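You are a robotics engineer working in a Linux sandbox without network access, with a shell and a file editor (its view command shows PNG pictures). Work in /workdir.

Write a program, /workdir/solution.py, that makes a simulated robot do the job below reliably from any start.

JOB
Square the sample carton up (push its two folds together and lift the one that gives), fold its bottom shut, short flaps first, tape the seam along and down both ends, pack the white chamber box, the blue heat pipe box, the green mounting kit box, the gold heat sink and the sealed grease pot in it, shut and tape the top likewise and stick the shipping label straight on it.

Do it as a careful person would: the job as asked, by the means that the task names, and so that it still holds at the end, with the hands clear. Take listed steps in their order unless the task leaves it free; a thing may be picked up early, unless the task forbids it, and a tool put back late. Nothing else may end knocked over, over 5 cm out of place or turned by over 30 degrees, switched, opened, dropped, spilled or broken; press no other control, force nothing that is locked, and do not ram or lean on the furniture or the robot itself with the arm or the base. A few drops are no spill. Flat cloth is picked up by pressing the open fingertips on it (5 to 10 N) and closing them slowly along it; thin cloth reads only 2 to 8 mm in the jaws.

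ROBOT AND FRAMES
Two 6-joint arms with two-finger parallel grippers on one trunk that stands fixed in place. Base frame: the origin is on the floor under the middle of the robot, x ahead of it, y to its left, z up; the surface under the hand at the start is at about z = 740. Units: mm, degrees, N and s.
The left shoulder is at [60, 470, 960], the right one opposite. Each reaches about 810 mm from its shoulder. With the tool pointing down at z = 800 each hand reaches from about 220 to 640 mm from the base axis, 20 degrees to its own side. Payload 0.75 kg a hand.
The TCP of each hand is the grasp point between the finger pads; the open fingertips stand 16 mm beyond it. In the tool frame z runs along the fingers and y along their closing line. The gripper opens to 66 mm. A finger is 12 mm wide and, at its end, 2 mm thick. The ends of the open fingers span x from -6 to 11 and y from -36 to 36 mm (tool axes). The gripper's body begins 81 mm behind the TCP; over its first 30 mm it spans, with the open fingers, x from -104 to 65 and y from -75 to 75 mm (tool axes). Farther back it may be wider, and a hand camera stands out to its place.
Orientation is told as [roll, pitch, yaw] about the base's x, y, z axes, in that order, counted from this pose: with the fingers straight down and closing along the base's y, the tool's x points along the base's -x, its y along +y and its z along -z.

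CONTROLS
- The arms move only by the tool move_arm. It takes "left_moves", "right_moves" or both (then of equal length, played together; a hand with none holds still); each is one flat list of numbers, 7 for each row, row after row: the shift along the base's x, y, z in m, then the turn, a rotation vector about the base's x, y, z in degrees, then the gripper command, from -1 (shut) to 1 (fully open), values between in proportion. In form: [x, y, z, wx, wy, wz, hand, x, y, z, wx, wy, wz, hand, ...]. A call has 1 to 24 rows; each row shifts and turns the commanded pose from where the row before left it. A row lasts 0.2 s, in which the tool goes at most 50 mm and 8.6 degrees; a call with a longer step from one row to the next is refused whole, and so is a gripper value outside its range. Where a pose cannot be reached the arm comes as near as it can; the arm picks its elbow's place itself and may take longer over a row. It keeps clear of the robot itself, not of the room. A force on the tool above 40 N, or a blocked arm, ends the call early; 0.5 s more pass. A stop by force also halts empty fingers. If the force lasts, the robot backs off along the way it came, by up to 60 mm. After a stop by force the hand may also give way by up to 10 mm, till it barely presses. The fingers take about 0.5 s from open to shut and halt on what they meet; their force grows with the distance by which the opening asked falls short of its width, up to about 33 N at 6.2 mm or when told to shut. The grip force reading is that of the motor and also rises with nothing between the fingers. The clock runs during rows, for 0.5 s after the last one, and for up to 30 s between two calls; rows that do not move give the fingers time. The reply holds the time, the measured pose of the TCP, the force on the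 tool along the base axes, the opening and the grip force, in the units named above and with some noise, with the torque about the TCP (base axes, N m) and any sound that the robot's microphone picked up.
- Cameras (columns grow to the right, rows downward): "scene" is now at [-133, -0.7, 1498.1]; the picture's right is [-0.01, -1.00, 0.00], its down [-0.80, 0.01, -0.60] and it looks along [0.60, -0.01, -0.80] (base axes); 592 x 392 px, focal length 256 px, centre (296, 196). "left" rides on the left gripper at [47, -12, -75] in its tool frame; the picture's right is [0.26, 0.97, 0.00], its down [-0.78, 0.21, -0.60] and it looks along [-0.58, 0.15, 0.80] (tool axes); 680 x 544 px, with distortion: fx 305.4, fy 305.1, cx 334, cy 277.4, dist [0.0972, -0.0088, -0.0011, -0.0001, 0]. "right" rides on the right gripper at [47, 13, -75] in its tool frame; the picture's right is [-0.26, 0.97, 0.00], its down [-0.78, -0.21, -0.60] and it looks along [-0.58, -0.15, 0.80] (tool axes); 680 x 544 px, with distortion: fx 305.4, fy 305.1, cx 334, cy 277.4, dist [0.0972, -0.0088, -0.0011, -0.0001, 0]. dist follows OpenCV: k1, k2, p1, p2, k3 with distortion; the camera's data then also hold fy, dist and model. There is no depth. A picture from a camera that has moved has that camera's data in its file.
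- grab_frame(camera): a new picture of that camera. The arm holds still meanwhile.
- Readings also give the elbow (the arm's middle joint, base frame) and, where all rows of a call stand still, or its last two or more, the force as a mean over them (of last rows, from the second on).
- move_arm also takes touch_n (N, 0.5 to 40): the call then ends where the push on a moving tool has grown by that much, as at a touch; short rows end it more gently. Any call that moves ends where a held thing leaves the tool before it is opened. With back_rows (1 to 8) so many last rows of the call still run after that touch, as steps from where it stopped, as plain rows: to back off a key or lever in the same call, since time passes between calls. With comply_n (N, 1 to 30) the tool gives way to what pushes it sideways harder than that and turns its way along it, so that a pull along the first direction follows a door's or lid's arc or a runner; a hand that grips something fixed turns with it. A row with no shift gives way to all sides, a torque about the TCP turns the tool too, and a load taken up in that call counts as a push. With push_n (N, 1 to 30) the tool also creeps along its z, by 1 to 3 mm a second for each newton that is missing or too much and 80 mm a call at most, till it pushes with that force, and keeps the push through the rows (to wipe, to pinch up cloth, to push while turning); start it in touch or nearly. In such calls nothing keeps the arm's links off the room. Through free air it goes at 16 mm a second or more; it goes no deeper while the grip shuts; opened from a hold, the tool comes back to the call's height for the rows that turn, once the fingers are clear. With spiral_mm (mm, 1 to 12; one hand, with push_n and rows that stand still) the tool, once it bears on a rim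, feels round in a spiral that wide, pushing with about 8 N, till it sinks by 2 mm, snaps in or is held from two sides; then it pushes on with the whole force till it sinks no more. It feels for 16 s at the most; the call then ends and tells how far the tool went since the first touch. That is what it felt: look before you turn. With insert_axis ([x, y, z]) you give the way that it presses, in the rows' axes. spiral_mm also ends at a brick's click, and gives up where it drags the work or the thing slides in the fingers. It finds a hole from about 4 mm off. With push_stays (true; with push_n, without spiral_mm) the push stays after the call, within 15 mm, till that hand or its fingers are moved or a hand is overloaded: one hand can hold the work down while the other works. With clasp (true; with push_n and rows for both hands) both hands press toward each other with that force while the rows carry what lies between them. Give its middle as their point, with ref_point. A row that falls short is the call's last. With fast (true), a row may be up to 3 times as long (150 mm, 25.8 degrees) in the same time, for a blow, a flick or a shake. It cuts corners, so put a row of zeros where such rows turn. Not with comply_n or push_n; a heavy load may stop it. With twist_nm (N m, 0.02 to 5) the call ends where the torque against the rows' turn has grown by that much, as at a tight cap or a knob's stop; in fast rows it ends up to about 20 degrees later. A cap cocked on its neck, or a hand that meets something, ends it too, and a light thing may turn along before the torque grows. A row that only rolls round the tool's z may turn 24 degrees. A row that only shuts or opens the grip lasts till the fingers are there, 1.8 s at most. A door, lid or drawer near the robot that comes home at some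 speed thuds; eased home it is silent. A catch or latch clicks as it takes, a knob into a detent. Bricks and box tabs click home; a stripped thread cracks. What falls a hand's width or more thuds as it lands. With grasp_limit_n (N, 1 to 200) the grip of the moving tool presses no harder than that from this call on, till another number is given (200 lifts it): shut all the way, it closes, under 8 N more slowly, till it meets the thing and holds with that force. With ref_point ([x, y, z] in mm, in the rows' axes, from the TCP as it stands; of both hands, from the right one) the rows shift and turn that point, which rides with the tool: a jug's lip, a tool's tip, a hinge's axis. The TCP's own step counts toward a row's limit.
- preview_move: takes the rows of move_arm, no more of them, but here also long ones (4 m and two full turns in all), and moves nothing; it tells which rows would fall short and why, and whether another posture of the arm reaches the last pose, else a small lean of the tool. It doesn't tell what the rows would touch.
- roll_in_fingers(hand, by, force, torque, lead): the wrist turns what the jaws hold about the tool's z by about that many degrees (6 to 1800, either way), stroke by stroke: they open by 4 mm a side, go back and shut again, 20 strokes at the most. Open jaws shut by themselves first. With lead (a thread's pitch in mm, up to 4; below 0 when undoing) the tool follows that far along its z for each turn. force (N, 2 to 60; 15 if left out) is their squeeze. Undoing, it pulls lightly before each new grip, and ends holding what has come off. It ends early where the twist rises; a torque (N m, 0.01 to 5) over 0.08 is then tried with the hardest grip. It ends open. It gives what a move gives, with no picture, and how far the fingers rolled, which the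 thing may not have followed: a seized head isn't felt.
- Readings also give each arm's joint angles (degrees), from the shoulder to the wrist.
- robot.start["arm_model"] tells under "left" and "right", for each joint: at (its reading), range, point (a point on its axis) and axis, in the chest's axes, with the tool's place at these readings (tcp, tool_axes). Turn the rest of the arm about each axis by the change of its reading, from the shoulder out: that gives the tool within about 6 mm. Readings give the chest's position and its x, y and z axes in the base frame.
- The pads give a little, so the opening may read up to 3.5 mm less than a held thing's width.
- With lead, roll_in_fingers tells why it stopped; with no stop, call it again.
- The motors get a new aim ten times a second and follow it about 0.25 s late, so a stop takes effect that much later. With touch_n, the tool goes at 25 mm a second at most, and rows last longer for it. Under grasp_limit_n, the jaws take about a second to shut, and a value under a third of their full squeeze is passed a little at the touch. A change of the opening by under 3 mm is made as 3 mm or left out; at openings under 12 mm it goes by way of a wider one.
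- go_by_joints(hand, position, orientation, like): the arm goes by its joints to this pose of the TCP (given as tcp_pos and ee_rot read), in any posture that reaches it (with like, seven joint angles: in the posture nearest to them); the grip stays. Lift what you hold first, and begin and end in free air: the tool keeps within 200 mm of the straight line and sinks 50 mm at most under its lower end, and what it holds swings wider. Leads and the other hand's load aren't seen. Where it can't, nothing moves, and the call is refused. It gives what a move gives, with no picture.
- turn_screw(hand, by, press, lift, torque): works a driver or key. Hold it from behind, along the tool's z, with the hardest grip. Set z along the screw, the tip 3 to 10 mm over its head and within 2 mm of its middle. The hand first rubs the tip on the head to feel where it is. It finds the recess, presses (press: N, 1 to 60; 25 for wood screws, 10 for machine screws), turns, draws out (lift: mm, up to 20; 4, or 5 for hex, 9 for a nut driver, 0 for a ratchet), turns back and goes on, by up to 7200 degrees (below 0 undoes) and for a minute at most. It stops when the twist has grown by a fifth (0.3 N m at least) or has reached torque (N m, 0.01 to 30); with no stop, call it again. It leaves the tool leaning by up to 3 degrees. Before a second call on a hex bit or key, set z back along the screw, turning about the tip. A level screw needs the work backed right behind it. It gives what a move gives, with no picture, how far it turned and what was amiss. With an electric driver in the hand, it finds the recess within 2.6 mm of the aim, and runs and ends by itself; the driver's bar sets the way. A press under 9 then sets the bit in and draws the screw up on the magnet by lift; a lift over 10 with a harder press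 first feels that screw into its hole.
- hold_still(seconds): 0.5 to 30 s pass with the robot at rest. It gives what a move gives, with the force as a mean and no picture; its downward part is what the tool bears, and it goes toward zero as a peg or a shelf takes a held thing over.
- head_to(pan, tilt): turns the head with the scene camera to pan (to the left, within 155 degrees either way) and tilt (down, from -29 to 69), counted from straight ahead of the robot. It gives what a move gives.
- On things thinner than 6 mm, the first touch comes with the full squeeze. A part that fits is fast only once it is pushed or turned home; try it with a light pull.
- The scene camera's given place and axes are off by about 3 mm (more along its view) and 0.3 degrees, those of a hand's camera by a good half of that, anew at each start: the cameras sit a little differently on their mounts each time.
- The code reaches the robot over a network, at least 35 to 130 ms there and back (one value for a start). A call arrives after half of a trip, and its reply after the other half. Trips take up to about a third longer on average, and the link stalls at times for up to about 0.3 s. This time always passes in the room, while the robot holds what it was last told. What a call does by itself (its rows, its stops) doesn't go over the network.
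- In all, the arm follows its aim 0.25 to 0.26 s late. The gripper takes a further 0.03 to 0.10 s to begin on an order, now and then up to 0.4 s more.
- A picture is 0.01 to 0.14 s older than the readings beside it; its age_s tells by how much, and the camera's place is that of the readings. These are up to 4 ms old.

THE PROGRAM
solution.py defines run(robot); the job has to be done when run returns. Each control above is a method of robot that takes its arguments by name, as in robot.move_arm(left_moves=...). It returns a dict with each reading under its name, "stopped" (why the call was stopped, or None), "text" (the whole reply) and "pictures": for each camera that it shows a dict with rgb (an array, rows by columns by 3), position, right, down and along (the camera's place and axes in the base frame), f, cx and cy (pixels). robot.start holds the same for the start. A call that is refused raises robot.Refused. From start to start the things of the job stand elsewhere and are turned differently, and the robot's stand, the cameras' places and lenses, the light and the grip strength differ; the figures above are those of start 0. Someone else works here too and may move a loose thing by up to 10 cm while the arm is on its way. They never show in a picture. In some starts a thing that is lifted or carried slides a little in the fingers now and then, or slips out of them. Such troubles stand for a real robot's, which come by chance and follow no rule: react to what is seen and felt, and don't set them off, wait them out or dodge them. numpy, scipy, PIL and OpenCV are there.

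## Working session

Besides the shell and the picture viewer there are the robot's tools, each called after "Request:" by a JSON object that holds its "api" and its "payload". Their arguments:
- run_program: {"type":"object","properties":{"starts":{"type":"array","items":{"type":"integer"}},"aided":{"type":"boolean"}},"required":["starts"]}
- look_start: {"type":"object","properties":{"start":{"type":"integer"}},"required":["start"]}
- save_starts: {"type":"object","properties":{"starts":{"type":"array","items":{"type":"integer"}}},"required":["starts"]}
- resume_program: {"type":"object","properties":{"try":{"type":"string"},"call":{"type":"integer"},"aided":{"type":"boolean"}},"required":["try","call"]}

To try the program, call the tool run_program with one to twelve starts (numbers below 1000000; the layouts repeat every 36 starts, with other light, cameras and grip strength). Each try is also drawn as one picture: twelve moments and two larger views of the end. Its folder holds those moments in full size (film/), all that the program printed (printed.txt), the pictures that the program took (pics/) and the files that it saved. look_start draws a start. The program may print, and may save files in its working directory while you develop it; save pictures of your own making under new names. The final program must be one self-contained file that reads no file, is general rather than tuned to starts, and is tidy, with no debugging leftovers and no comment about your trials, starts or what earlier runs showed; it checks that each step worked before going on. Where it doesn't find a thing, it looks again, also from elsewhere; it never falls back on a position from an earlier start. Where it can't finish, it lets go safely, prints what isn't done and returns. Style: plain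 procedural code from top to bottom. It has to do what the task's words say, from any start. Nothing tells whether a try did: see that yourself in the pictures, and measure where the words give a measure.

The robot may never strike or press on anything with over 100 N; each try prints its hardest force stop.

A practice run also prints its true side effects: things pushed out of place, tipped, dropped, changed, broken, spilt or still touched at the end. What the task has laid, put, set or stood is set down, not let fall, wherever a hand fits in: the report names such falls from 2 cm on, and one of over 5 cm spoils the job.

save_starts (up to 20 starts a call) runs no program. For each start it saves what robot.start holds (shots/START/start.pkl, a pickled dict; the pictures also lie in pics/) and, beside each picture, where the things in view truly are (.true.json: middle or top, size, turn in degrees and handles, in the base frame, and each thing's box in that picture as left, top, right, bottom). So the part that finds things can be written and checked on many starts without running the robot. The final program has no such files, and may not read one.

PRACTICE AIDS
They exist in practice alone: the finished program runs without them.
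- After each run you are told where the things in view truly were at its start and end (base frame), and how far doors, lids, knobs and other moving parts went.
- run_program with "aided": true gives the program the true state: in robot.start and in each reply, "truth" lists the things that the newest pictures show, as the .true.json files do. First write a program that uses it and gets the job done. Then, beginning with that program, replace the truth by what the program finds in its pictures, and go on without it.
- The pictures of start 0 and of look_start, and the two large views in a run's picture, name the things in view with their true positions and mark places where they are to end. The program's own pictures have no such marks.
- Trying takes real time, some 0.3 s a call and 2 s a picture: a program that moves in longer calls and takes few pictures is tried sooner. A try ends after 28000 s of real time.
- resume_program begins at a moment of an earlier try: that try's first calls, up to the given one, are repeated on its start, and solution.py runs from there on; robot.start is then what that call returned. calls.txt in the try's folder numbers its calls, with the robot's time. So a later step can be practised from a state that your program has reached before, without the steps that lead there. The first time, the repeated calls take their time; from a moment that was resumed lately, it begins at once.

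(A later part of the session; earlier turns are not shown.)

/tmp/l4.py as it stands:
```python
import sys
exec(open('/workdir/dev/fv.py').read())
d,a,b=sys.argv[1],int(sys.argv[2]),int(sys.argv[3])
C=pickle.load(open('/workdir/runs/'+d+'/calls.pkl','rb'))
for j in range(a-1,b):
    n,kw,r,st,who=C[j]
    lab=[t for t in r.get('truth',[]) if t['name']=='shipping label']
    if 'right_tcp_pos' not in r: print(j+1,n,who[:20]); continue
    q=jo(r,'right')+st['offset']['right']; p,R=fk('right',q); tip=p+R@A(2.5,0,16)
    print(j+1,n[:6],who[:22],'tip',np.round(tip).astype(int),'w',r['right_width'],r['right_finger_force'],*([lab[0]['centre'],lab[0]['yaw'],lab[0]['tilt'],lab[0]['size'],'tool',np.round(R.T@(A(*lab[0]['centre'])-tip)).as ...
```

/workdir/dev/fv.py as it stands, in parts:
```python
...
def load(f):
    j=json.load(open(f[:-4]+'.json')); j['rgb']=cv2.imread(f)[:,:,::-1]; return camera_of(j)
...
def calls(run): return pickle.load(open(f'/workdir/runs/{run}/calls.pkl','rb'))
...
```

Request:
{"api": "run_program", "payload": {"starts": [2,4,5,23,29,31,13,25], "aided": true}}

```text
start 2: the program ran to its end; ended at 115 s after 67 calls; force stops 0; side effects: sample label is still touched; picture: runs/041_start2/film.png
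truly, at the start (base frame, mm): sample carton middle [318.0, -130.0, 742.0], turned -57.0 degrees; white chamber box middle [319.0, 114.0, 754.0], turned 140.0 degrees; sample carton inside top [281.0, -154.0, 828.0], turned -57.0 degrees; blue heat pipe box middle [414.0, 178.0, 753.0], turned -87.0 degrees; green mounting kit box middle [494.0, 111.0, 755.0], turned -108.0 degrees; gold heat sink middle [540.0, 198.0, 755.0], turned 7.0 degrees; sealed grease pot middle [543.0, -77.0, 757.0], turned -175.0 degrees; shipping label middle [592.0, -489.0, 815.0], turned -91.0 degrees; sample carton back wall middle [412.0, -271.0, 752.0], turned to 178.0 degrees (shut 90.0, open 0.0); sample carton back bottom flap middle [333.0, -323.0, 752.0], turned to 0.0 degrees (shut 90.0, open 0.0); sample carton left top flap middle [374.0, -51.0, 749.0], turned to 0.0 degrees (shut 90.0, open 0.0); sample carton back top flap middle [490.0, -220.0, 752.0], turned to 0.0 degrees (shut 90.0, open 0.0); sample carton left wall middle [299.0, -100.0, 749.0], turned to 2.0 degrees (shut 90.0, open 0.0); sample carton front top flap middle [397.0, -78.0, 742.0], turned to 0.0 degrees (shut 90.0, open 0.0); red tape gun middle [369.0, -531.0, 769.0], turned 10.0 degrees; sample carton left bottom flap middle [224.0, -150.0, 749.0], turned to 0.0 degrees (shut 90.0, open 0.0)
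truly, at the end (base frame, mm): white chamber box middle [319.0, 114.0, 754.0], turned 140.0 degrees; sample carton inside top [281.0, -154.0, 828.0], turned -57.0 degrees; blue heat pipe box middle [414.0, 178.0, 753.0], turned -87.0 degrees; green mounting kit box middle [494.0, 111.0, 755.0], turned -108.0 degrees; gold heat sink middle [540.0, 198.0, 755.0], turned 7.0 degrees; sealed grease pot middle [543.0, -77.0, 757.0], turned -175.0 degrees; shipping label middle [331.0, -40.0, 904.0], turned 69.0 degrees; sample carton left top flap middle [374.0, -51.0, 749.0], turned to 0.0 degrees (shut 90.0, open 0.0); sample carton left wall middle [299.0, -100.0, 749.0], turned to 2.0 degrees (shut 90.0, open 0.0); sample carton front top flap middle [397.0, -78.0, 742.0], turned to 0.0 degrees (shut 90.0, open 0.0); sample carton left bottom flap middle [224.0, -150.0, 749.0], turned to 0.0 degrees (shut 90.0, open 0.0); sample carton front bottom flap middle [240.0, -181.0, 742.0], turned to 0.0 degrees (shut 90.0, open 0.0); sample carton back top flap middle [490.0, -220.0, 752.0], turned to 0.0 degrees (shut 90.0, open 0.0); sample carton back wall middle [412.0, -271.0, 752.0], turned to 178.0 degrees (shut 90.0, open 0.0); sample carton back bottom flap middle [333.0, -323.0, 752.0], turned to 0.0 degrees (shut 90.0, open 0.0); carton leaflet middle [728.0, -68.0, 873.0], turned -96.0 degrees
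truly, parts that move: sample carton back wall turns from 90 (shut) to 0 (open) degrees: 178 at the start, 178 to 178 on the way, 178 at the end; sample carton back bottom flap turns from 90 (shut) to 0 (open) degrees: 0 at the start, 0 to 0 on the way, 0 at the end; sample carton left top flap turns from 90 (shut) to 0 (open) degrees: 0 at the start, 0 to 0 on the way, 0 at the end; sample carton back top flap turns from 90 (shut) to 0 (open) degrees: 0 at the start, 0 to 0 on the way, 0 at the end; sample carton left wall turns from 90 (shut) to 0 (open) degrees: 2 at the start, 2 to 2 on the way, 2 at the end; sample carton front top flap turns from 90 (shut) to 0 (open) degrees: 0 at the start, 0 to 0 on the way, 0 at the end; sample carton left bottom flap turns from 90 (shut) to 0 (open) degrees: 0 at the start, 0 to 0 on the way, 0 at the end; sample carton front bottom flap turns from 90 (shut) to 0 (open) degrees: 0 at the start, 0 to 0 on the way, 0 at the end

start 4: the program ran to its end; ended at 120 s after 67 calls; force stops 0; side effects: sample label is still touched; sample label does not stay where it was left; picture: runs/041_start4/film.png
truly, at the start (base frame, mm): sample carton middle [405.0, -27.0, 742.0], turned -67.0 degrees; white chamber box middle [278.0, 203.0, 754.0], turned -97.0 degrees; sample carton inside top [364.0, -45.0, 828.0], turned -67.0 degrees; blue heat pipe box middle [546.0, 368.0, 753.0], turned 73.0 degrees; green mounting kit box middle [628.0, 135.0, 755.0], turned 37.0 degrees; gold heat sink middle [486.0, 213.0, 755.0], turned 54.0 degrees; sealed grease pot middle [462.0, 424.0, 757.0], turned -77.0 degrees; shipping label middle [639.0, -388.0, 815.0], turned -83.0 degrees; sample carton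 front bottom flap middle [319.0, -64.0, 742.0], turned to 0.0 degrees (shut 90.0, open 0.0); sample carton back bottom flap middle [386.0, -220.0, 752.0], turned to 0.0 degrees (shut 90.0, open 0.0); sample carton left bottom flap middle [308.0, -30.0, 749.0], turned to 0.0 degrees (shut 90.0, open 0.0); sample carton back wall middle [472.0, -183.0, 752.0], turned to 178.0 degrees (shut 90.0, open 0.0); sample carton left wall middle [391.0, 5.0, 749.0], turned to 2.0 degrees (shut 90.0, open 0.0); sample carton left top flap middle [473.0, 41.0, 749.0], turned to 0.0 degrees (shut 90.0, open 0.0); sample carton front top flap middle [491.0, 10.0, 742.0], turned to 0.0 degrees (shut 90.0, open 0.0); sample carton back top flap middle [558.0, -145.0, 752.0], turned to 0.0 degrees (shut 90.0, open 0.0)
truly, at the end (base frame, mm): white chamber box middle [278.0, 203.0, 754.0], turned -97.0 degrees; sample carton inside top [364.0, -45.0, 828.0], turned -67.0 degrees; blue heat pipe box middle [546.0, 368.0, 753.0], turned 73.0 degrees; green mounting kit box middle [628.0, 135.0, 755.0], turned 37.0 degrees; gold heat sink middle [486.0, 213.0, 755.0], turned 54.0 degrees; sealed grease pot middle [462.0, 424.0, 757.0], turned -77.0 degrees; shipping label middle [335.0, -45.0, 906.0], turned 68.0 degrees; sample carton front bottom flap middle [319.0, -64.0, 742.0], turned to 0.0 degrees (shut 90.0, open 0.0); sample carton left bottom flap middle [308.0, -30.0, 749.0], turned to 0.0 degrees (shut 90.0, open 0.0); sample carton left wall middle [391.0, 5.0, 749.0], turned to 2.0 degrees (shut 90.0, open 0.0); sample carton back bottom flap middle [386.0, -220.0, 752.0], turned to 0.0 degrees (shut 90.0, open 0.0); sample carton back wall middle [472.0, -183.0, 752.0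], turned to 178.0 degrees (shut 90.0, open 0.0); sample carton front top flap middle [491.0, 10.0, 742.0], turned to 0.0 degrees (shut 90.0, open 0.0); sample carton left top flap middle [473.0, 41.0, 749.0], turned to 0.0 degrees (shut 90.0, open 0.0); sample carton back top flap middle [558.0, -145.0, 752.0], turned to 0.0 degrees (shut 90.0, open 0.0); red tape gun middle [419.0, -431.0, 769.0], turned 10.0 degrees
truly, parts that move: sample carton front bottom flap turns from 90 (shut) to 0 (open) degrees: 0 at the start, 0 to 0 on the way, 0 at the end; sample carton back bottom flap turns from 90 (shut) to 0 (open) degrees: 0 at the start, 0 to 0 on the way, 0 at the end; sample carton left bottom flap turns from 90 (shut) to 0 (open) degrees: 0 at the start, 0 to 0 on the way, 0 at the end; sample carton back wall turns from 90 (shut) to 0 (open) degrees: 178 at the start, 178 to 178 on the way, 178 at the end; sample carton left wall turns from 90 (shut) to 0 (open) degrees: 2 at the start, 2 to 2 on the way, 2 at the end; sample carton left top flap turns from 90 (shut) to 0 (open) degrees: 0 at the start, 0 to 0 on the way, 0 at the end; sample carton front top flap turns from 90 (shut) to 0 (open) degrees: 0 at the start, 0 to 0 on the way, 0 at the end; sample carton back top flap turns from 90 (shut) to 0 (open) degrees: 0 at the start, 0 to 0 on the way, 0 at the end

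start 5: the program ran to its end; ended at 115 s after 67 calls; force stops 0; side effects: sample label is still touched; picture: runs/041_start5/film.png
truly, at the start (base frame, mm): sample carton middle [378.0, -3.0, 742.0], turned -97.0 degrees; white chamber box middle [585.0, 276.0, 754.0], turned 0.0 degrees; sample carton inside top [333.0, 2.0, 828.0], turned -97.0 degrees; blue heat pipe box middle [400.0, 239.0, 753.0], turned -105.0 degrees; green mounting kit box middle [621.0, 49.0, 755.0], turned 150.0 degrees; gold heat sink middle [302.0, 273.0, 755.0], turned -34.0 degrees; sealed grease pot middle [591.0, 162.0, 757.0], turned -23.0 degrees; shipping label middle [623.0, -363.0, 815.0], turned -89.0 degrees; sample carton back wall middle [358.0, -172.0, 752.0], turned to 178.0 degrees (shut 90.0, open 0.0); sample carton back bottom flap middle [264.0, -161.0, 752.0], turned to 0.0 degrees (shut 90.0, open 0.0); sample carton front bottom flap middle [284.0, 8.0, 742.0], turned to 0.0 degrees (shut 90.0, open 0.0); sample carton back top flap middle [451.0, -183.0, 752.0], turned to 0.0 degrees (shut 90.0, open 0.0); sample carton left wall middle [382.0, 32.0, 749.0], turned to 2.0 degrees (shut 90.0, open 0.0); sample carton left bottom flap middle [292.0, 42.0, 749.0], turned to 0.0 degrees (shut 90.0, open 0.0); sample carton front top flap middle [471.0, -14.0, 742.0], turned to 0.0 degrees (shut 90.0, open 0.0); sample carton left top flap middle [471.0, 21.0, 749.0], turned to 0.0 degrees (shut 90.0, open 0.0)
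truly, at the end (base frame, mm): sample carton middle [378.0, -3.0, 742.0], turned -97.0 degrees; white chamber box middle [585.0, 276.0, 754.0], turned 0.0 degrees; sample carton inside top [333.0, 2.0, 828.0], turned -97.0 degrees; blue heat pipe box middle [400.0, 239.0, 753.0], turned -105.0 degrees; green mounting kit box middle [621.0, 49.0, 755.0], turned 150.0 degrees; gold heat sink middle [302.0, 273.0, 755.0], turned -34.0 degrees; sealed grease pot middle [591.0, 162.0, 757.0], turned -23.0 degrees; shipping label middle [324.0, -39.0, 906.0], turned 69.0 degrees; sample carton back wall middle [358.0, -172.0, 752.0], turned to 178.0 degrees (shut 90.0, open 0.0); sample carton back bottom flap middle [264.0, -161.0, 752.0], turned to 0.0 degrees (shut 90.0, open 0.0); sample carton left wall middle [382.0, 32.0, 749.0], turned to 2.0 degrees (shut 90.0, open 0.0); sample carton back top flap middle [451.0, -183.0, 752.0], turned to 0.0 degrees (shut 90.0, open 0.0); sample carton front bottom flap middle [284.0, 8.0, 742.0], turned to 0.0 degrees (shut 90.0, open 0.0); sample carton front top flap middle [471.0, -14.0, 742.0], turned to 0.0 degrees (shut 90.0, open 0.0); sample carton left bottom flap middle [292.0, 42.0, 749.0], turned to 0.0 degrees (shut 90.0, open 0.0); sample carton left top flap middle [471.0, 21.0, 749.0], turned to 0.0 degrees (shut 90.0, open 0.0)
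truly, parts that move: sample carton back wall turns from 90 (shut) to 0 (open) degrees: 178 at the start, 178 to 178 on the way, 178 at the end; sample carton back bottom flap turns from 90 (shut) to 0 (open) degrees: 0 at the start, 0 to 0 on the way, 0 at the end; sample carton front bottom flap turns from 90 (shut) to 0 (open) degrees: 0 at the start, 0 to 0 on the way, 0 at the end; sample carton back top flap turns from 90 (shut) to 0 (open) degrees: 0 at the start, 0 to 0 on the way, 0 at the end; sample carton left wall turns from 90 (shut) to 0 (open) degrees: 2 at the start, 2 to 2 on the way, 2 at the end; sample carton left bottom flap turns from 90 (shut) to 0 (open) degrees: 0 at the start, 0 to 0 on the way, 0 at the end; sample carton front top flap turns from 90 (shut) to 0 (open) degrees: 0 at the start, 0 to 0 on the way, 0 at the end; sample carton left top flap turns from 90 (shut) to 0 (open) degrees: 0 at the start, 0 to 0 on the way, 0 at the end

start 23: the program ran to its end; ended at 122 s after 67 calls; force stops 0; side effects: sample label is still touched; picture: runs/041_start23/film.png
truly, at the start (base frame, mm): sample carton middle [270.0, -41.0, 742.0], turned -85.0 degrees; white chamber box middle [308.0, 220.0, 754.0], turned 164.0 degrees; sample carton inside top [226.0, -45.0, 828.0], turned -85.0 degrees; blue heat pipe box middle [404.0, 196.0, 753.0], turned -90.0 degrees; green mounting kit box middle [497.0, 121.0, 755.0], turned -89.0 degrees; gold heat sink middle [586.0, 60.0, 755.0], turned 7.0 degrees; sealed grease pot middle [345.0, 347.0, 757.0], turned -103.0 degrees; shipping label middle [613.0, -393.0, 815.0], turned -67.0 degrees; sample carton back wall middle [286.0, -210.0, 752.0], turned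 to 178.0 degrees (shut 90.0, open 0.0); sample carton back top flap middle [379.0, -202.0, 752.0], turned to 0.0 degrees (shut 90.0, open 0.0); sample carton front top flap middle [364.0, -33.0, 742.0], turned to 0.0 degrees (shut 90.0, open 0.0); sample carton left wall middle [267.0, -6.0, 749.0], turned to 2.0 degrees (shut 90.0, open 0.0); sample carton left top flap middle [357.0, 2.0, 749.0], turned to 0.0 degrees (shut 90.0, open 0.0); sample carton back bottom flap middle [192.0, -219.0, 752.0], turned to 0.0 degrees (shut 90.0, open 0.0); sample carton left bottom flap middle [177.0, -14.0, 749.0], turned to 0.0 degrees (shut 90.0, open 0.0); red tape gun middle [369.0, -481.0, 769.0], turned 10.0 degrees
truly, at the end (base frame, mm): white chamber box middle [308.0, 220.0, 754.0], turned 164.0 degrees; sample carton inside top [226.0, -45.0, 828.0], turned -85.0 degrees; blue heat pipe box middle [404.0, 196.0, 753.0], turned -90.0 degrees; green mounting kit box middle [497.0, 121.0, 755.0], turned -89.0 degrees; gold heat sink middle [586.0, 60.0, 755.0], turned 7.0 degrees; sealed grease pot middle [345.0, 347.0, 757.0], turned -103.0 degrees; shipping label middle [321.0, -39.0, 910.0], turned 68.0 degrees; sample carton front top flap middle [364.0, -33.0, 742.0], turned to 0.0 degrees (shut 90.0, open 0.0); sample carton left top flap middle [357.0, 2.0, 749.0], turned to 0.0 degrees (shut 90.0, open 0.0); sample carton back top flap middle [379.0, -202.0, 752.0], turned to 0.0 degrees (shut 90.0, open 0.0); sample carton left wall middle [267.0, -6.0, 749.0], turned to 2.0 degrees (shut 90.0, open 0.0); sample carton back wall middle [286.0, -210.0, 752.0], turned to 178.0 degrees (shut 90.0, open 0.0); sample carton front bottom flap middle [177.0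, -50.0, 742.0], turned to 0.0 degrees (shut 90.0, open 0.0); sample carton left bottom flap middle [177.0, -14.0, 749.0], turned to 0.0 degrees (shut 90.0, open 0.0); sample carton back bottom flap middle [192.0, -219.0, 752.0], turned to 0.0 degrees (shut 90.0, open 0.0); red tape gun middle [369.0, -481.0, 769.0], turned 10.0 degrees
truly, parts that move: sample carton back wall turns from 90 (shut) to 0 (open) degrees: 178 at the start, 178 to 178 on the way, 178 at the end; sample carton back top flap turns from 90 (shut) to 0 (open) degrees: 0 at the start, 0 to 0 on the way, 0 at the end; sample carton front top flap turns from 90 (shut) to 0 (open) degrees: 0 at the start, 0 to 0 on the way, 0 at the end; sample carton left wall turns from 90 (shut) to 0 (open) degrees: 2 at the start, 2 to 2 on the way, 2 at the end; sample carton left top flap turns from 90 (shut) to 0 (open) degrees: 0 at the start, 0 to 0 on the way, 0 at the end; sample carton back bottom flap turns from 90 (shut) to 0 (open) degrees: 0 at the start, 0 to 0 on the way, 0 at the end; sample carton left bottom flap turns from 90 (shut) to 0 (open) degrees: 0 at the start, 0 to 0 on the way, 0 at the end; sample carton front bottom flap turns from 90 (shut) to 0 (open) degrees: 0 at the start, 0 to 0 on the way, 0 at the end

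start 29: the program ran to its end; ended at 121 s after 67 calls; force stops 0; side effects: sample label is still touched; picture: runs/041_start29/film.png
truly, at the start (base frame, mm): sample carton middle [443.0, -29.0, 742.0], turned -109.0 degrees; white chamber box middle [259.0, 234.0, 754.0], turned 89.0 degrees; sample carton inside top [401.0, -14.0, 828.0], turned -109.0 degrees; blue heat pipe box middle [448.0, 327.0, 753.0], turned 91.0 degrees; green mounting kit box middle [386.0, 188.0, 755.0], turned -92.0 degrees; gold heat sink middle [603.0, 193.0, 755.0], turned 49.0 degrees; sealed grease pot middle [607.0, 305.0, 757.0], turned 137.0 degrees; shipping label middle [680.0, -353.0, 815.0], turned -73.0 degrees; sample carton front bottom flap middle [354.0, 2.0, 742.0], turned to 0.0 degrees (shut 90.0, open 0.0); sample carton left bottom flap middle [370.0, 34.0, 749.0], turned to 0.0 degrees (shut 90.0, open 0.0); sample carton back bottom flap middle [298.0, -158.0, 752.0], turned to 0.0 degrees (shut 90.0, open 0.0); sample carton left wall middle [454.0, 4.0, 749.0], turned to 2.0 degrees (shut 90.0, open 0.0); sample carton back wall middle [386.0, -189.0, 752.0], turned to 178.0 degrees (shut 90.0, open 0.0); sample carton front top flap middle [531.0, -60.0, 742.0], turned to 0.0 degrees (shut 90.0, open 0.0); sample carton left top flap middle [539.0, -26.0, 749.0], turned to 0.0 degrees (shut 90.0, open 0.0); sample carton back top flap middle [475.0, -220.0, 752.0], turned to 0.0 degrees (shut 90.0, open 0.0)
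truly, at the end (base frame, mm): sample carton middle [443.0, -29.0, 742.0], turned -109.0 degrees; white chamber box middle [259.0, 234.0, 754.0], turned 89.0 degrees; sample carton inside top [401.0, -14.0, 828.0], turned -109.0 degrees; blue heat pipe box middle [448.0, 327.0, 753.0], turned 91.0 degrees; green mounting kit box middle [386.0, 188.0, 755.0], turned -92.0 degrees; gold heat sink middle [603.0, 193.0, 755.0], turned 49.0 degrees; sealed grease pot middle [607.0, 305.0, 757.0], turned 137.0 degrees; shipping label middle [320.0, -41.0, 910.0], turned 68.0 degrees; sample carton back bottom flap middle [298.0, -158.0, 752.0], turned to 0.0 degrees (shut 90.0, open 0.0); sample carton back wall middle [386.0, -189.0, 752.0], turned to 178.0 degrees (shut 90.0, open 0.0); sample carton front bottom flap middle [354.0, 2.0, 742.0], turned to 0.0 degrees (shut 90.0, open 0.0); sample carton left bottom flap middle [370.0, 34.0, 749.0], turned to 0.0 degrees (shut 90.0, open 0.0); sample carton left wall middle [454.0, 4.0, 749.0], turned to 2.0 degrees (shut 90.0, open 0.0); sample carton back top flap middle [475.0, -220.0, 752.0], turned to 0.0 degrees (shut 90.0, open 0.0); sample carton front top flap middle [531.0, -60.0, 742.0], turned to 0.0 degrees (shut 90.0, open 0.0); sample carton left top flap middle [539.0, -26.0, 749.0], turned to 0.0 degrees (shut 90.0, open 0.0)
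truly, parts that move: sample carton front bottom flap turns from 90 (shut) to 0 (open) degrees: 0 at the start, 0 to 0 on the way, 0 at the end; sample carton left bottom flap turns from 90 (shut) to 0 (open) degrees: 0 at the start, 0 to 0 on the way, 0 at the end; sample carton back bottom flap turns from 90 (shut) to 0 (open) degrees: 0 at the start, 0 to 0 on the way, 0 at the end; sample carton left wall turns from 90 (shut) to 0 (open) degrees: 2 at the start, 2 to 2 on the way, 2 at the end; sample carton back wall turns from 90 (shut) to 0 (open) degrees: 178 at the start, 178 to 178 on the way, 178 at the end; sample carton front top flap turns from 90 (shut) to 0 (open) degrees: 0 at the start, 0 to 0 on the way, 0 at the end; sample carton left top flap turns from 90 (shut) to 0 (open) degrees: 0 at the start, 0 to 0 on the way, 0 at the end; sample carton back top flap turns from 90 (shut) to 0 (open) degrees: 0 at the start, 0 to 0 on the way, 0 at the end

start 31: the program ran to its end; ended at 117 s after 66 calls; force stops 0; side effects: sample label is still touched; picture: runs/041_start31/film.png
truly, at the start (base frame, mm): sample carton middle [426.0, -18.0, 742.0], turned -71.0 degrees; white chamber box middle [301.0, 366.0, 754.0], turned -18.0 degrees; sample carton inside top [384.0, -33.0, 828.0], turned -71.0 degrees; blue heat pipe box middle [416.0, 228.0, 753.0], turned -119.0 degrees; green mounting kit box middle [645.0, 105.0, 755.0], turned 88.0 degrees; gold heat sink middle [286.0, 244.0, 755.0], turned 153.0 degrees; sealed grease pot middle [453.0, 395.0, 757.0], turned 91.0 degrees; shipping label middle [701.0, -358.0, 815.0], turned -53.0 degrees; sample carton front bottom flap middle [338.0, -49.0, 742.0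], turned to 0.0 degrees (shut 90.0, open 0.0); sample carton left bottom flap middle [330.0, -14.0, 749.0], turned to 0.0 degrees (shut 90.0, open 0.0); sample carton back bottom flap middle [393.0, -210.0, 752.0], turned to 0.0 degrees (shut 90.0, open 0.0); sample carton left wall middle [415.0, 15.0, 749.0], turned to 2.0 degrees (shut 90.0, open 0.0); sample carton back wall middle [482.0, -179.0, 752.0], turned to 178.0 degrees (shut 90.0, open 0.0); sample carton left top flap middle [500.0, 44.0, 749.0], turned to 0.0 degrees (shut 90.0, open 0.0); sample carton front top flap middle [515.0, 12.0, 742.0], turned to 0.0 degrees (shut 90.0, open 0.0); sample carton back top flap middle [570.0, -149.0, 752.0], turned to 0.0 degrees (shut 90.0, open 0.0)
truly, at the end (base frame, mm): sample carton middle [426.0, -18.0, 742.0], turned -71.0 degrees; white chamber box middle [301.0, 366.0, 754.0], turned -18.0 degrees; blue heat pipe box middle [416.0, 228.0, 753.0], turned -119.0 degrees; green mounting kit box middle [645.0, 105.0, 755.0], turned 88.0 degrees; gold heat sink middle [286.0, 244.0, 755.0], turned 153.0 degrees; sealed grease pot middle [453.0, 395.0, 757.0], turned 91.0 degrees; shipping label middle [323.0, -41.0, 911.0], turned 69.0 degrees; sample carton front bottom flap middle [338.0, -49.0, 742.0], turned to 0.0 degrees (shut 90.0, open 0.0); sample carton left bottom flap middle [330.0, -14.0, 749.0], turned to 0.0 degrees (shut 90.0, open 0.0); sample carton left wall middle [415.0, 15.0, 749.0], turned to 2.0 degrees (shut 90.0, open 0.0); sample carton back bottom flap middle [393.0, -210.0, 752.0], turned to 0.0 degrees (shut 90.0, open 0.0); sample carton back wall middle [482.0, -179.0, 752.0], turned to 178.0 degrees (shut 90.0, open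 0.0); sample carton front top flap middle [515.0, 12.0, 742.0], turned to 0.0 degrees (shut 90.0, open 0.0); sample carton left top flap middle [500.0, 44.0, 749.0], turned to 0.0 degrees (shut 90.0, open 0.0); sample carton back top flap middle [570.0, -149.0, 752.0], turned to 0.0 degrees (shut 90.0, open 0.0); red tape gun middle [419.0, -431.0, 769.0], turned 10.0 degrees
truly, parts that move: sample carton front bottom flap turns from 90 (shut) to 0 (open) degrees: 0 at the start, 0 to 0 on the way, 0 at the end; sample carton left bottom flap turns from 90 (shut) to 0 (open) degrees: 0 at the start, 0 to 0 on the way, 0 at the end; sample carton back bottom flap turns from 90 (shut) to 0 (open) degrees: 0 at the start, 0 to 0 on the way, 0 at the end; sample carton left wall turns from 90 (shut) to 0 (open) degrees: 2 at the start, 2 to 2 on the way, 2 at the end; sample carton back wall turns from 90 (shut) to 0 (open) degrees: 178 at the start, 178 to 178 on the way, 178 at the end; sample carton left top flap turns from 90 (shut) to 0 (open) degrees: 0 at the start, 0 to 0 on the way, 0 at the end; sample carton front top flap turns from 90 (shut) to 0 (open) degrees: 0 at the start, 0 to 0 on the way, 0 at the end; sample carton back top flap turns from 90 (shut) to 0 (open) degrees: 0 at the start, 0 to 0 on the way, 0 at the end

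start 13: the program ran to its end; ended at 122 s after 71 calls; force stops 0; side effects: sample label is still touched; picture: runs/041_start13/film.png
truly, at the start (base frame, mm): white chamber box middle [225.0, 400.0, 754.0], turned 96.0 degrees; sample carton inside top [287.0, 63.0, 828.0], turned -89.0 degrees; blue heat pipe box middle [465.0, 500.0, 753.0], turned -79.0 degrees; green mounting kit box middle [555.0, 153.0, 755.0], turned 170.0 degrees; gold heat sink middle [601.0, 249.0, 755.0], turned -105.0 degrees; sealed grease pot middle [406.0, 262.0, 757.0], turned -85.0 degrees; shipping label middle [602.0, -248.0, 815.0], turned -111.0 degrees; sample carton back wall middle [335.0, -106.0, 752.0], turned to 178.0 degrees (shut 90.0, open 0.0); sample carton back top flap middle [429.0, -104.0, 752.0], turned to 0.0 degrees (shut 90.0, open 0.0); sample carton back bottom flap middle [242.0, -108.0, 752.0], turned to 0.0 degrees (shut 90.0, open 0.0); sample carton left wall middle [331.0, 99.0, 749.0], turned to 2.0 degrees (shut 90.0, open 0.0); sample carton front top flap middle [426.0, 66.0, 742.0], turned to 0.0 degrees (shut 90.0, open 0.0); sample carton left top flap middle [421.0, 101.0, 749.0], turned to 0.0 degrees (shut 90.0, open 0.0); sample carton front bottom flap middle [238.0, 62.0, 742.0], turned to 0.0 degrees (shut 90.0, open 0.0); sample carton left bottom flap middle [241.0, 97.0, 749.0], turned to 0.0 degrees (shut 90.0, open 0.0); red tape gun middle [369.0, -331.0, 769.0], turned 10.0 degrees
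truly, at the end (base frame, mm): white chamber box middle [225.0, 400.0, 754.0], turned 96.0 degrees; sample carton inside top [287.0, 63.0, 828.0], turned -89.0 degrees; blue heat pipe box middle [465.0, 500.0, 753.0], turned -79.0 degrees; green mounting kit box middle [555.0, 153.0, 755.0], turned 170.0 degrees; gold heat sink middle [601.0, 249.0, 755.0], turned -105.0 degrees; sealed grease pot middle [406.0, 262.0, 757.0], turned -85.0 degrees; shipping label middle [317.0, -36.0, 906.0], turned 68.0 degrees; sample carton back wall middle [335.0, -106.0, 752.0], turned to 178.0 degrees (shut 90.0, open 0.0); sample carton back top flap middle [429.0, -104.0, 752.0], turned to 0.0 degrees (shut 90.0, open 0.0); sample carton back bottom flap middle [242.0, -108.0, 752.0], turned to 0.0 degrees (shut 90.0, open 0.0); sample carton front top flap middle [426.0, 66.0, 742.0], turned to 0.0 degrees (shut 90.0, open 0.0); sample carton left wall middle [331.0, 99.0, 749.0], turned to 2.0 degrees (shut 90.0, open 0.0); sample carton left top flap middle [421.0, 101.0, 749.0], turned to 0.0 degrees (shut 90.0, open 0.0); sample carton front bottom flap middle [238.0, 62.0, 742.0], turned to 0.0 degrees (shut 90.0, open 0.0); sample carton left bottom flap middle [241.0, 97.0, 749.0], turned to 0.0 degrees (shut 90.0, open 0.0); red tape gun middle [369.0, -331.0, 769.0], turned 10.0 degrees
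truly, parts that move: sample carton back wall turns from 90 (shut) to 0 (open) degrees: 178 at the start, 178 to 178 on the way, 178 at the end; sample carton back top flap turns from 90 (shut) to 0 (open) degrees: 0 at the start, 0 to 0 on the way, 0 at the end; sample carton back bottom flap turns from 90 (shut) to 0 (open) degrees: 0 at the start, 0 to 0 on the way, 0 at the end; sample carton left wall turns from 90 (shut) to 0 (open) degrees: 2 at the start, 2 to 2 on the way, 2 at the end; sample carton front top flap turns from 90 (shut) to 0 (open) degrees: 0 at the start, 0 to 0 on the way, 0 at the end; sample carton left top flap turns from 90 (shut) to 0 (open) degrees: 0 at the start, 0 to 0 on the way, 0 at the end; sample carton front bottom flap turns from 90 (shut) to 0 (open) degrees: 0 at the start, 0 to 0 on the way, 0 at the end; sample carton left bottom flap turns from 90 (shut) to 0 (open) degrees: 0 at the start, 0 to 0 on the way, 0 at the end

start 25: the program ran to its end; ended at 126 s after 68 calls; force stops 0; side effects: sample label is still touched; picture: runs/041_start25/film.png
truly, at the start (base frame, mm): sample carton middle [357.0, -49.0, 742.0], turned -77.0 degrees; white chamber box middle [245.0, 153.0, 754.0], turned -60.0 degrees; sample carton inside top [313.0, -59.0, 828.0], turned -77.0 degrees; blue heat pipe box middle [386.0, 191.0, 753.0], turned -79.0 degrees; green mounting kit box middle [441.0, 367.0, 755.0], turned -111.0 degrees; gold heat sink middle [529.0, 247.0, 755.0], turned -137.0 degrees; sealed grease pot middle [298.0, 366.0, 757.0], turned -26.0 degrees; shipping label middle [637.0, -409.0, 815.0], turned -114.0 degrees; sample carton front bottom flap middle [265.0, -69.0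, 742.0], turned to 0.0 degrees (shut 90.0, open 0.0); sample carton left wall middle [349.0, -15.0, 749.0], turned to 2.0 degrees (shut 90.0, open 0.0); sample carton left bottom flap middle [261.0, -34.0, 749.0], turned to 0.0 degrees (shut 90.0, open 0.0); sample carton back wall middle [394.0, -215.0, 752.0], turned to 178.0 degrees (shut 90.0, open 0.0); sample carton back bottom flap middle [302.0, -235.0, 752.0], turned to 0.0 degrees (shut 90.0, open 0.0); sample carton front top flap middle [448.0, -28.0, 742.0], turned to 0.0 degrees (shut 90.0, open 0.0); sample carton left top flap middle [437.0, 5.0, 749.0], turned to 0.0 degrees (shut 90.0, open 0.0); sample carton back top flap middle [485.0, -194.0, 752.0], turned to 0.0 degrees (shut 90.0, open 0.0)
truly, at the end (base frame, mm): white chamber box middle [245.0, 153.0, 754.0], turned -60.0 degrees; sample carton inside top [313.0, -59.0, 828.0], turned -77.0 degrees; blue heat pipe box middle [386.0, 191.0, 753.0], turned -79.0 degrees; green mounting kit box middle [441.0, 367.0, 755.0], turned -111.0 degrees; gold heat sink middle [529.0, 247.0, 755.0], turned -137.0 degrees; sealed grease pot middle [298.0, 366.0, 757.0], turned -26.0 degrees; shipping label middle [324.0, -41.0, 914.0], turned 71.0 degrees; sample carton left wall middle [349.0, -15.0, 749.0], turned to 2.0 degrees (shut 90.0, open 0.0); sample carton front top flap middle [448.0, -28.0, 742.0], turned to 0.0 degrees (shut 90.0, open 0.0); sample carton left top flap middle [437.0, 5.0, 749.0], turned to 0.0 degrees (shut 90.0, open 0.0); sample carton front bottom flap middle [265.0, -69.0, 742.0], turned to 0.0 degrees (shut 90.0, open 0.0); sample carton left bottom flap middle [261.0, -34.0, 749.0], turned to 0.0 degrees (shut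 90.0, open 0.0); sample carton back wall middle [394.0, -215.0, 752.0], turned to 178.0 degrees (shut 90.0, open 0.0); sample carton back top flap middle [485.0, -194.0, 752.0], turned to 0.0 degrees (shut 90.0, open 0.0); sample carton back bottom flap middle [302.0, -235.0, 752.0], turned to 0.0 degrees (shut 90.0, open 0.0); carton leaflet middle [710.0, -84.0, 873.0], turned -103.0 degrees
truly, parts that move: sample carton front bottom flap turns from 90 (shut) to 0 (open) degrees: 0 at the start, 0 to 0 on the way, 0 at the end; sample carton left wall turns from 90 (shut) to 0 (open) degrees: 2 at the start, 2 to 2 on the way, 2 at the end; sample carton left bottom flap turns from 90 (shut) to 0 (open) degrees: 0 at the start, 0 to 0 on the way, 0 at the end; sample carton back wall turns from 90 (shut) to 0 (open) degrees: 178 at the start, 178 to 178 on the way, 178 at the end; sample carton back bottom flap turns from 90 (shut) to 0 (open) degrees: 0 at the start, 0 to 0 on the way, 0 at the end; sample carton front top flap turns from 90 (shut) to 0 (open) degrees: 0 at the start, 0 to 0 on the way, 0 at the end; sample carton left top flap turns from 90 (shut) to 0 (open) degrees: 0 at the start, 0 to 0 on the way, 0 at the end; sample carton back top flap turns from 90 (shut) to 0 (open) degrees: 0 at the start, 0 to 0 on the way, 0 at the end
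```

```bash
cd /workdir; for s in 2 4 5 23 29 31 13 25; do echo "#$s"; grep -E 'TROUBLE|CRASH|STOP|TEXT|label plan|see label' runs/041_start$s/log.txt | cut -c1-150; n=$(python3 -c "import pickle;print(len(pickle.load(open('runs/041_start$s/calls.pkl','rb'))))"); python3 /tmp/l4.py 041_start$s $((n-4)) $n | cut -c1-150 | sed 's/\[76.0, 114.0, 0.0\]//; s/\.0//g'; done
```

```text
#2
60 see label 1 [587 -490 -91] 0.73 err [-5 -1 0]
60 label plan [331 -39 845] 70 [30 47 90 -68 81 3] [29 29 114 103 74 117]
63 move_a tr<peel<stick_label tip [ 549 -465  836] w 30 0.1 [592, -489, 822] -91 0  tool [-23 -24  39]
64 move_a jaws<peel<stick_label tip [ 551 -466  840] w 0 33 [597, -489, 830] -91 2  tool [-22 -28  39]
65 move_a tr<peel<stick_label tip [ 470 -462  915] w 0 32.6 [498, -486, 873] -96 57  tool [-32   6  45]
66 move_a travel_alone<travel<st tip [ 276 -250  924] w 0 32.7 [280, -251, 871] 126 86  tool [-28   8  44]
67 move_a travel_alone<travel<st tip [354 -74 933] w 0 32.5 [331, -40, 904] 69 28  tool [-21  23  40]
#4
60 see label 1 [634 -386 -83] 0.76 err [-5 2 0]
60 label plan [331 -39 845] 70 [38 55 71 -67 84 -7] [29 29 114 103 74 117]
63 move_a tr<peel<stick_label tip [ 594 -366  834] w 30 0 [640, -387, 822] -83 0  tool [-19 -24  41]
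64 move_a jaws<peel<stick_label tip [ 594 -368  836] w 0 29 [644, -387, 830] -83 0  tool [-19 -31  39]
65 move_a tr<peel<stick_label tip [ 515 -375  913] w 0 28.7 [544, -395, 873] -89 58  tool [-29   7  44]
66 move_a travel_alone<travel<st tip [ 250 -208  981] w 0 28.7 [243, -208, 934] 125 73  tool [-28  13  36]
67 move_a travel_alone<travel<st tip [353 -74 932] w 0 28.6 [335, -45, 906] 68 28  tool [-16  21  34]
#5
60 see label 1 [621 -367 -89] 0.76 err [-2 -4 0]
60 label plan [331 -39 845] 70 [39 51 74 -62 80 -5] [28 32 105 92 80 125]
63 move_a tr<peel<stick_label tip [ 582 -343  835] w 30 0.1 [624, -363, 822] -89 0  tool [-16 -23  39]
64 move_a jaws<peel<stick_label tip [ 582 -344  839] w 0 33 [627, -363, 830] -88 1  tool [-15 -28  38]
65 move_a tr<peel<stick_label tip [ 502 -345  915] w 0 32.5 [529, -365, 873] -93 56  tool [-25   8  47]
66 move_a travel_alone<travel<st tip [ 270 -216  991] w 0 32.6 [251, -210, 940] 122 71  tool [-19   8  51]
67 move_a travel_alone<travel<st tip [356 -76 934] w 0 32.9 [324, -39, 906] 69 28  tool [-21  20  48]
#23
60 see label 1 [615 -392 -67] 0.71 err [2 1 0]
60 label plan [331 -39 845] 70 [36 37 116 -101 62 36] [28 32 105 92 80 125]
63 move_a tr<peel<stick_label tip [ 569 -386  829] w 30 0.1 [613, -393, 820] -67 0  tool [-13 -13  41]
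64 move_a jaws<peel<stick_label tip [ 568 -387  828] w 0 32.7 [615, -392, 826] -67 1  tool [-13 -20  41]
65 move_a tr<peel<stick_label tip [ 494 -415  908] w 0 32.4 [528, -423, 875] -72 46  tool [-19  13  43]
66 move_a travel_alone<travel<st tip [ 301 -279  993] w 0 32.3 [300, -286, 941] 126 88  tool [-17  -3  49]
67 move_a travel_alone<travel<st tip [356 -76 932] w 0 32.5 [321, -40, 910] 68 28  tool [-23  14  48]
#29
60 see label 1 [683 -354 -73] 0.73 err [3 -1 0]
60 label plan [331 -39 845] 70 [37 49 90 -92 66 26] [28 32 105 92 80 125]
63 move_a tr<peel<stick_label tip [ 634 -343  825] w 30 0 [680, -353, 815] -73 0  tool [-17 -10  44]
64 move_a jaws<peel<stick_label tip [ 635 -342  828] w 0 31.8 [681, -353, 824] -73 0  tool [-14 -15  43]
65 move_a tr<peel<stick_label tip [ 556 -365  905] w 0 32.2 [592, -377, 873] -77 39  tool [-18  15  44]
66 move_a travel_alone<travel<st tip [ 358 -196  949] w 0 31.6 [350, -193, 896] 122 89  tool [-18  -3  50]
67 move_a travel_alone<travel<st tip [356 -75 935] w 0 31.4 [320, -41, 910] 68 28  tool [-25  17  47]
#31
59 see label 1 [700 -356 -53] 0.75 err [-1 2 0]
59 label plan [331 -39 845] 70 [23 34 106 -105 31 5] [28 37 95 83 86 132]
62 move_a tr<peel<stick_label tip [ 657 -360  835] w 29.9 0.1 [703, -357, 824] -53 0  tool [ -2 -22  42]
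63 move_a jaws<peel<stick_label tip [ 657 -359  835] w 0 33.3 [706, -354, 830] -53 1  tool [ -1 -28  41]
64 move_a tr<peel<stick_label tip [ 592 -406  913] w 0 32.6 [623, -412, 874] -58 58  tool [-10  10  48]
65 move_a travel_alone<travel<st tip [ 539 -310  967] w 0 32.2 [563, -315, 922] 111 108  tool [-13  -6  49]
66 move_a travel_alone<travel<st tip [355 -73 933] w 0 32.7 [323, -41, 911] 69 28  tool [-13  15  46]
#13
61 see label 1 [608 -247 -111] 0.75 err [6 1 0]
61 label plan [331 -39 845] 70 [46 69 31 133 -97 -10] [29 43 81 77 94 -40]
67 move_a jaws<peel<stick_label tip [ 586 -220  846] w 0 22.9 [615, -254, 833] -113 10  tool [-1 21 42]
68 move_a tr<peel<stick_label tip [ 511 -191  923] w 0 22.8 [524, -216, 880] -117 57  tool [  7 -13  50]
69 move_a travel_alone<travel<st tip [ 615   34 1042] w 0 23 [644, 70, 1016] -32 35  tool [ 10 -17  49]
70 go_by_ jump<travel_alone<trav tip [ 562   87 1094] w 0 22.8 [574, 138, 1077] -1 25  tool [ 13 -19  50]
71 move_a travel_alone<travel<st tip [357 -69 932] w 0 23.1 [317, -36, 906] 68 28  tool [ 11 -17  55]
#25
60 see label 1 [645 -405 -114] 0.78 err [8 4 0]
60 label plan [331 -39 845] 70 [37 57 75 -80 83 -145] [29 43 81 77 94 -40]
64 move_a tr<peel<stick_label tip [ 610 -372  819] w 30 0 [637, -409, 815] -114 0  tool [ 0  6 46]
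65 move_a jaws<peel<stick_label tip [ 610 -373  824] w 0.2 25.2 [638, -409, 820] -114 0  tool [ 2  6 45]
66 move_a tr<peel<stick_label tip [ 537 -339  899] w 0.2 25.2 [560, -372, 876] -113 29  tool [  1 -14  44]
67 move_a travel_alone<travel<st tip [ 359 -214  943] w 0.2 24.9 [342, -212, 896] 103 74  tool [10  0 49]
68 move_a travel_alone<travel<st tip [359 -68 934] w 0.2 24.4 [324, -41, 914] 71 26  tool [ 10 -12  46]
```

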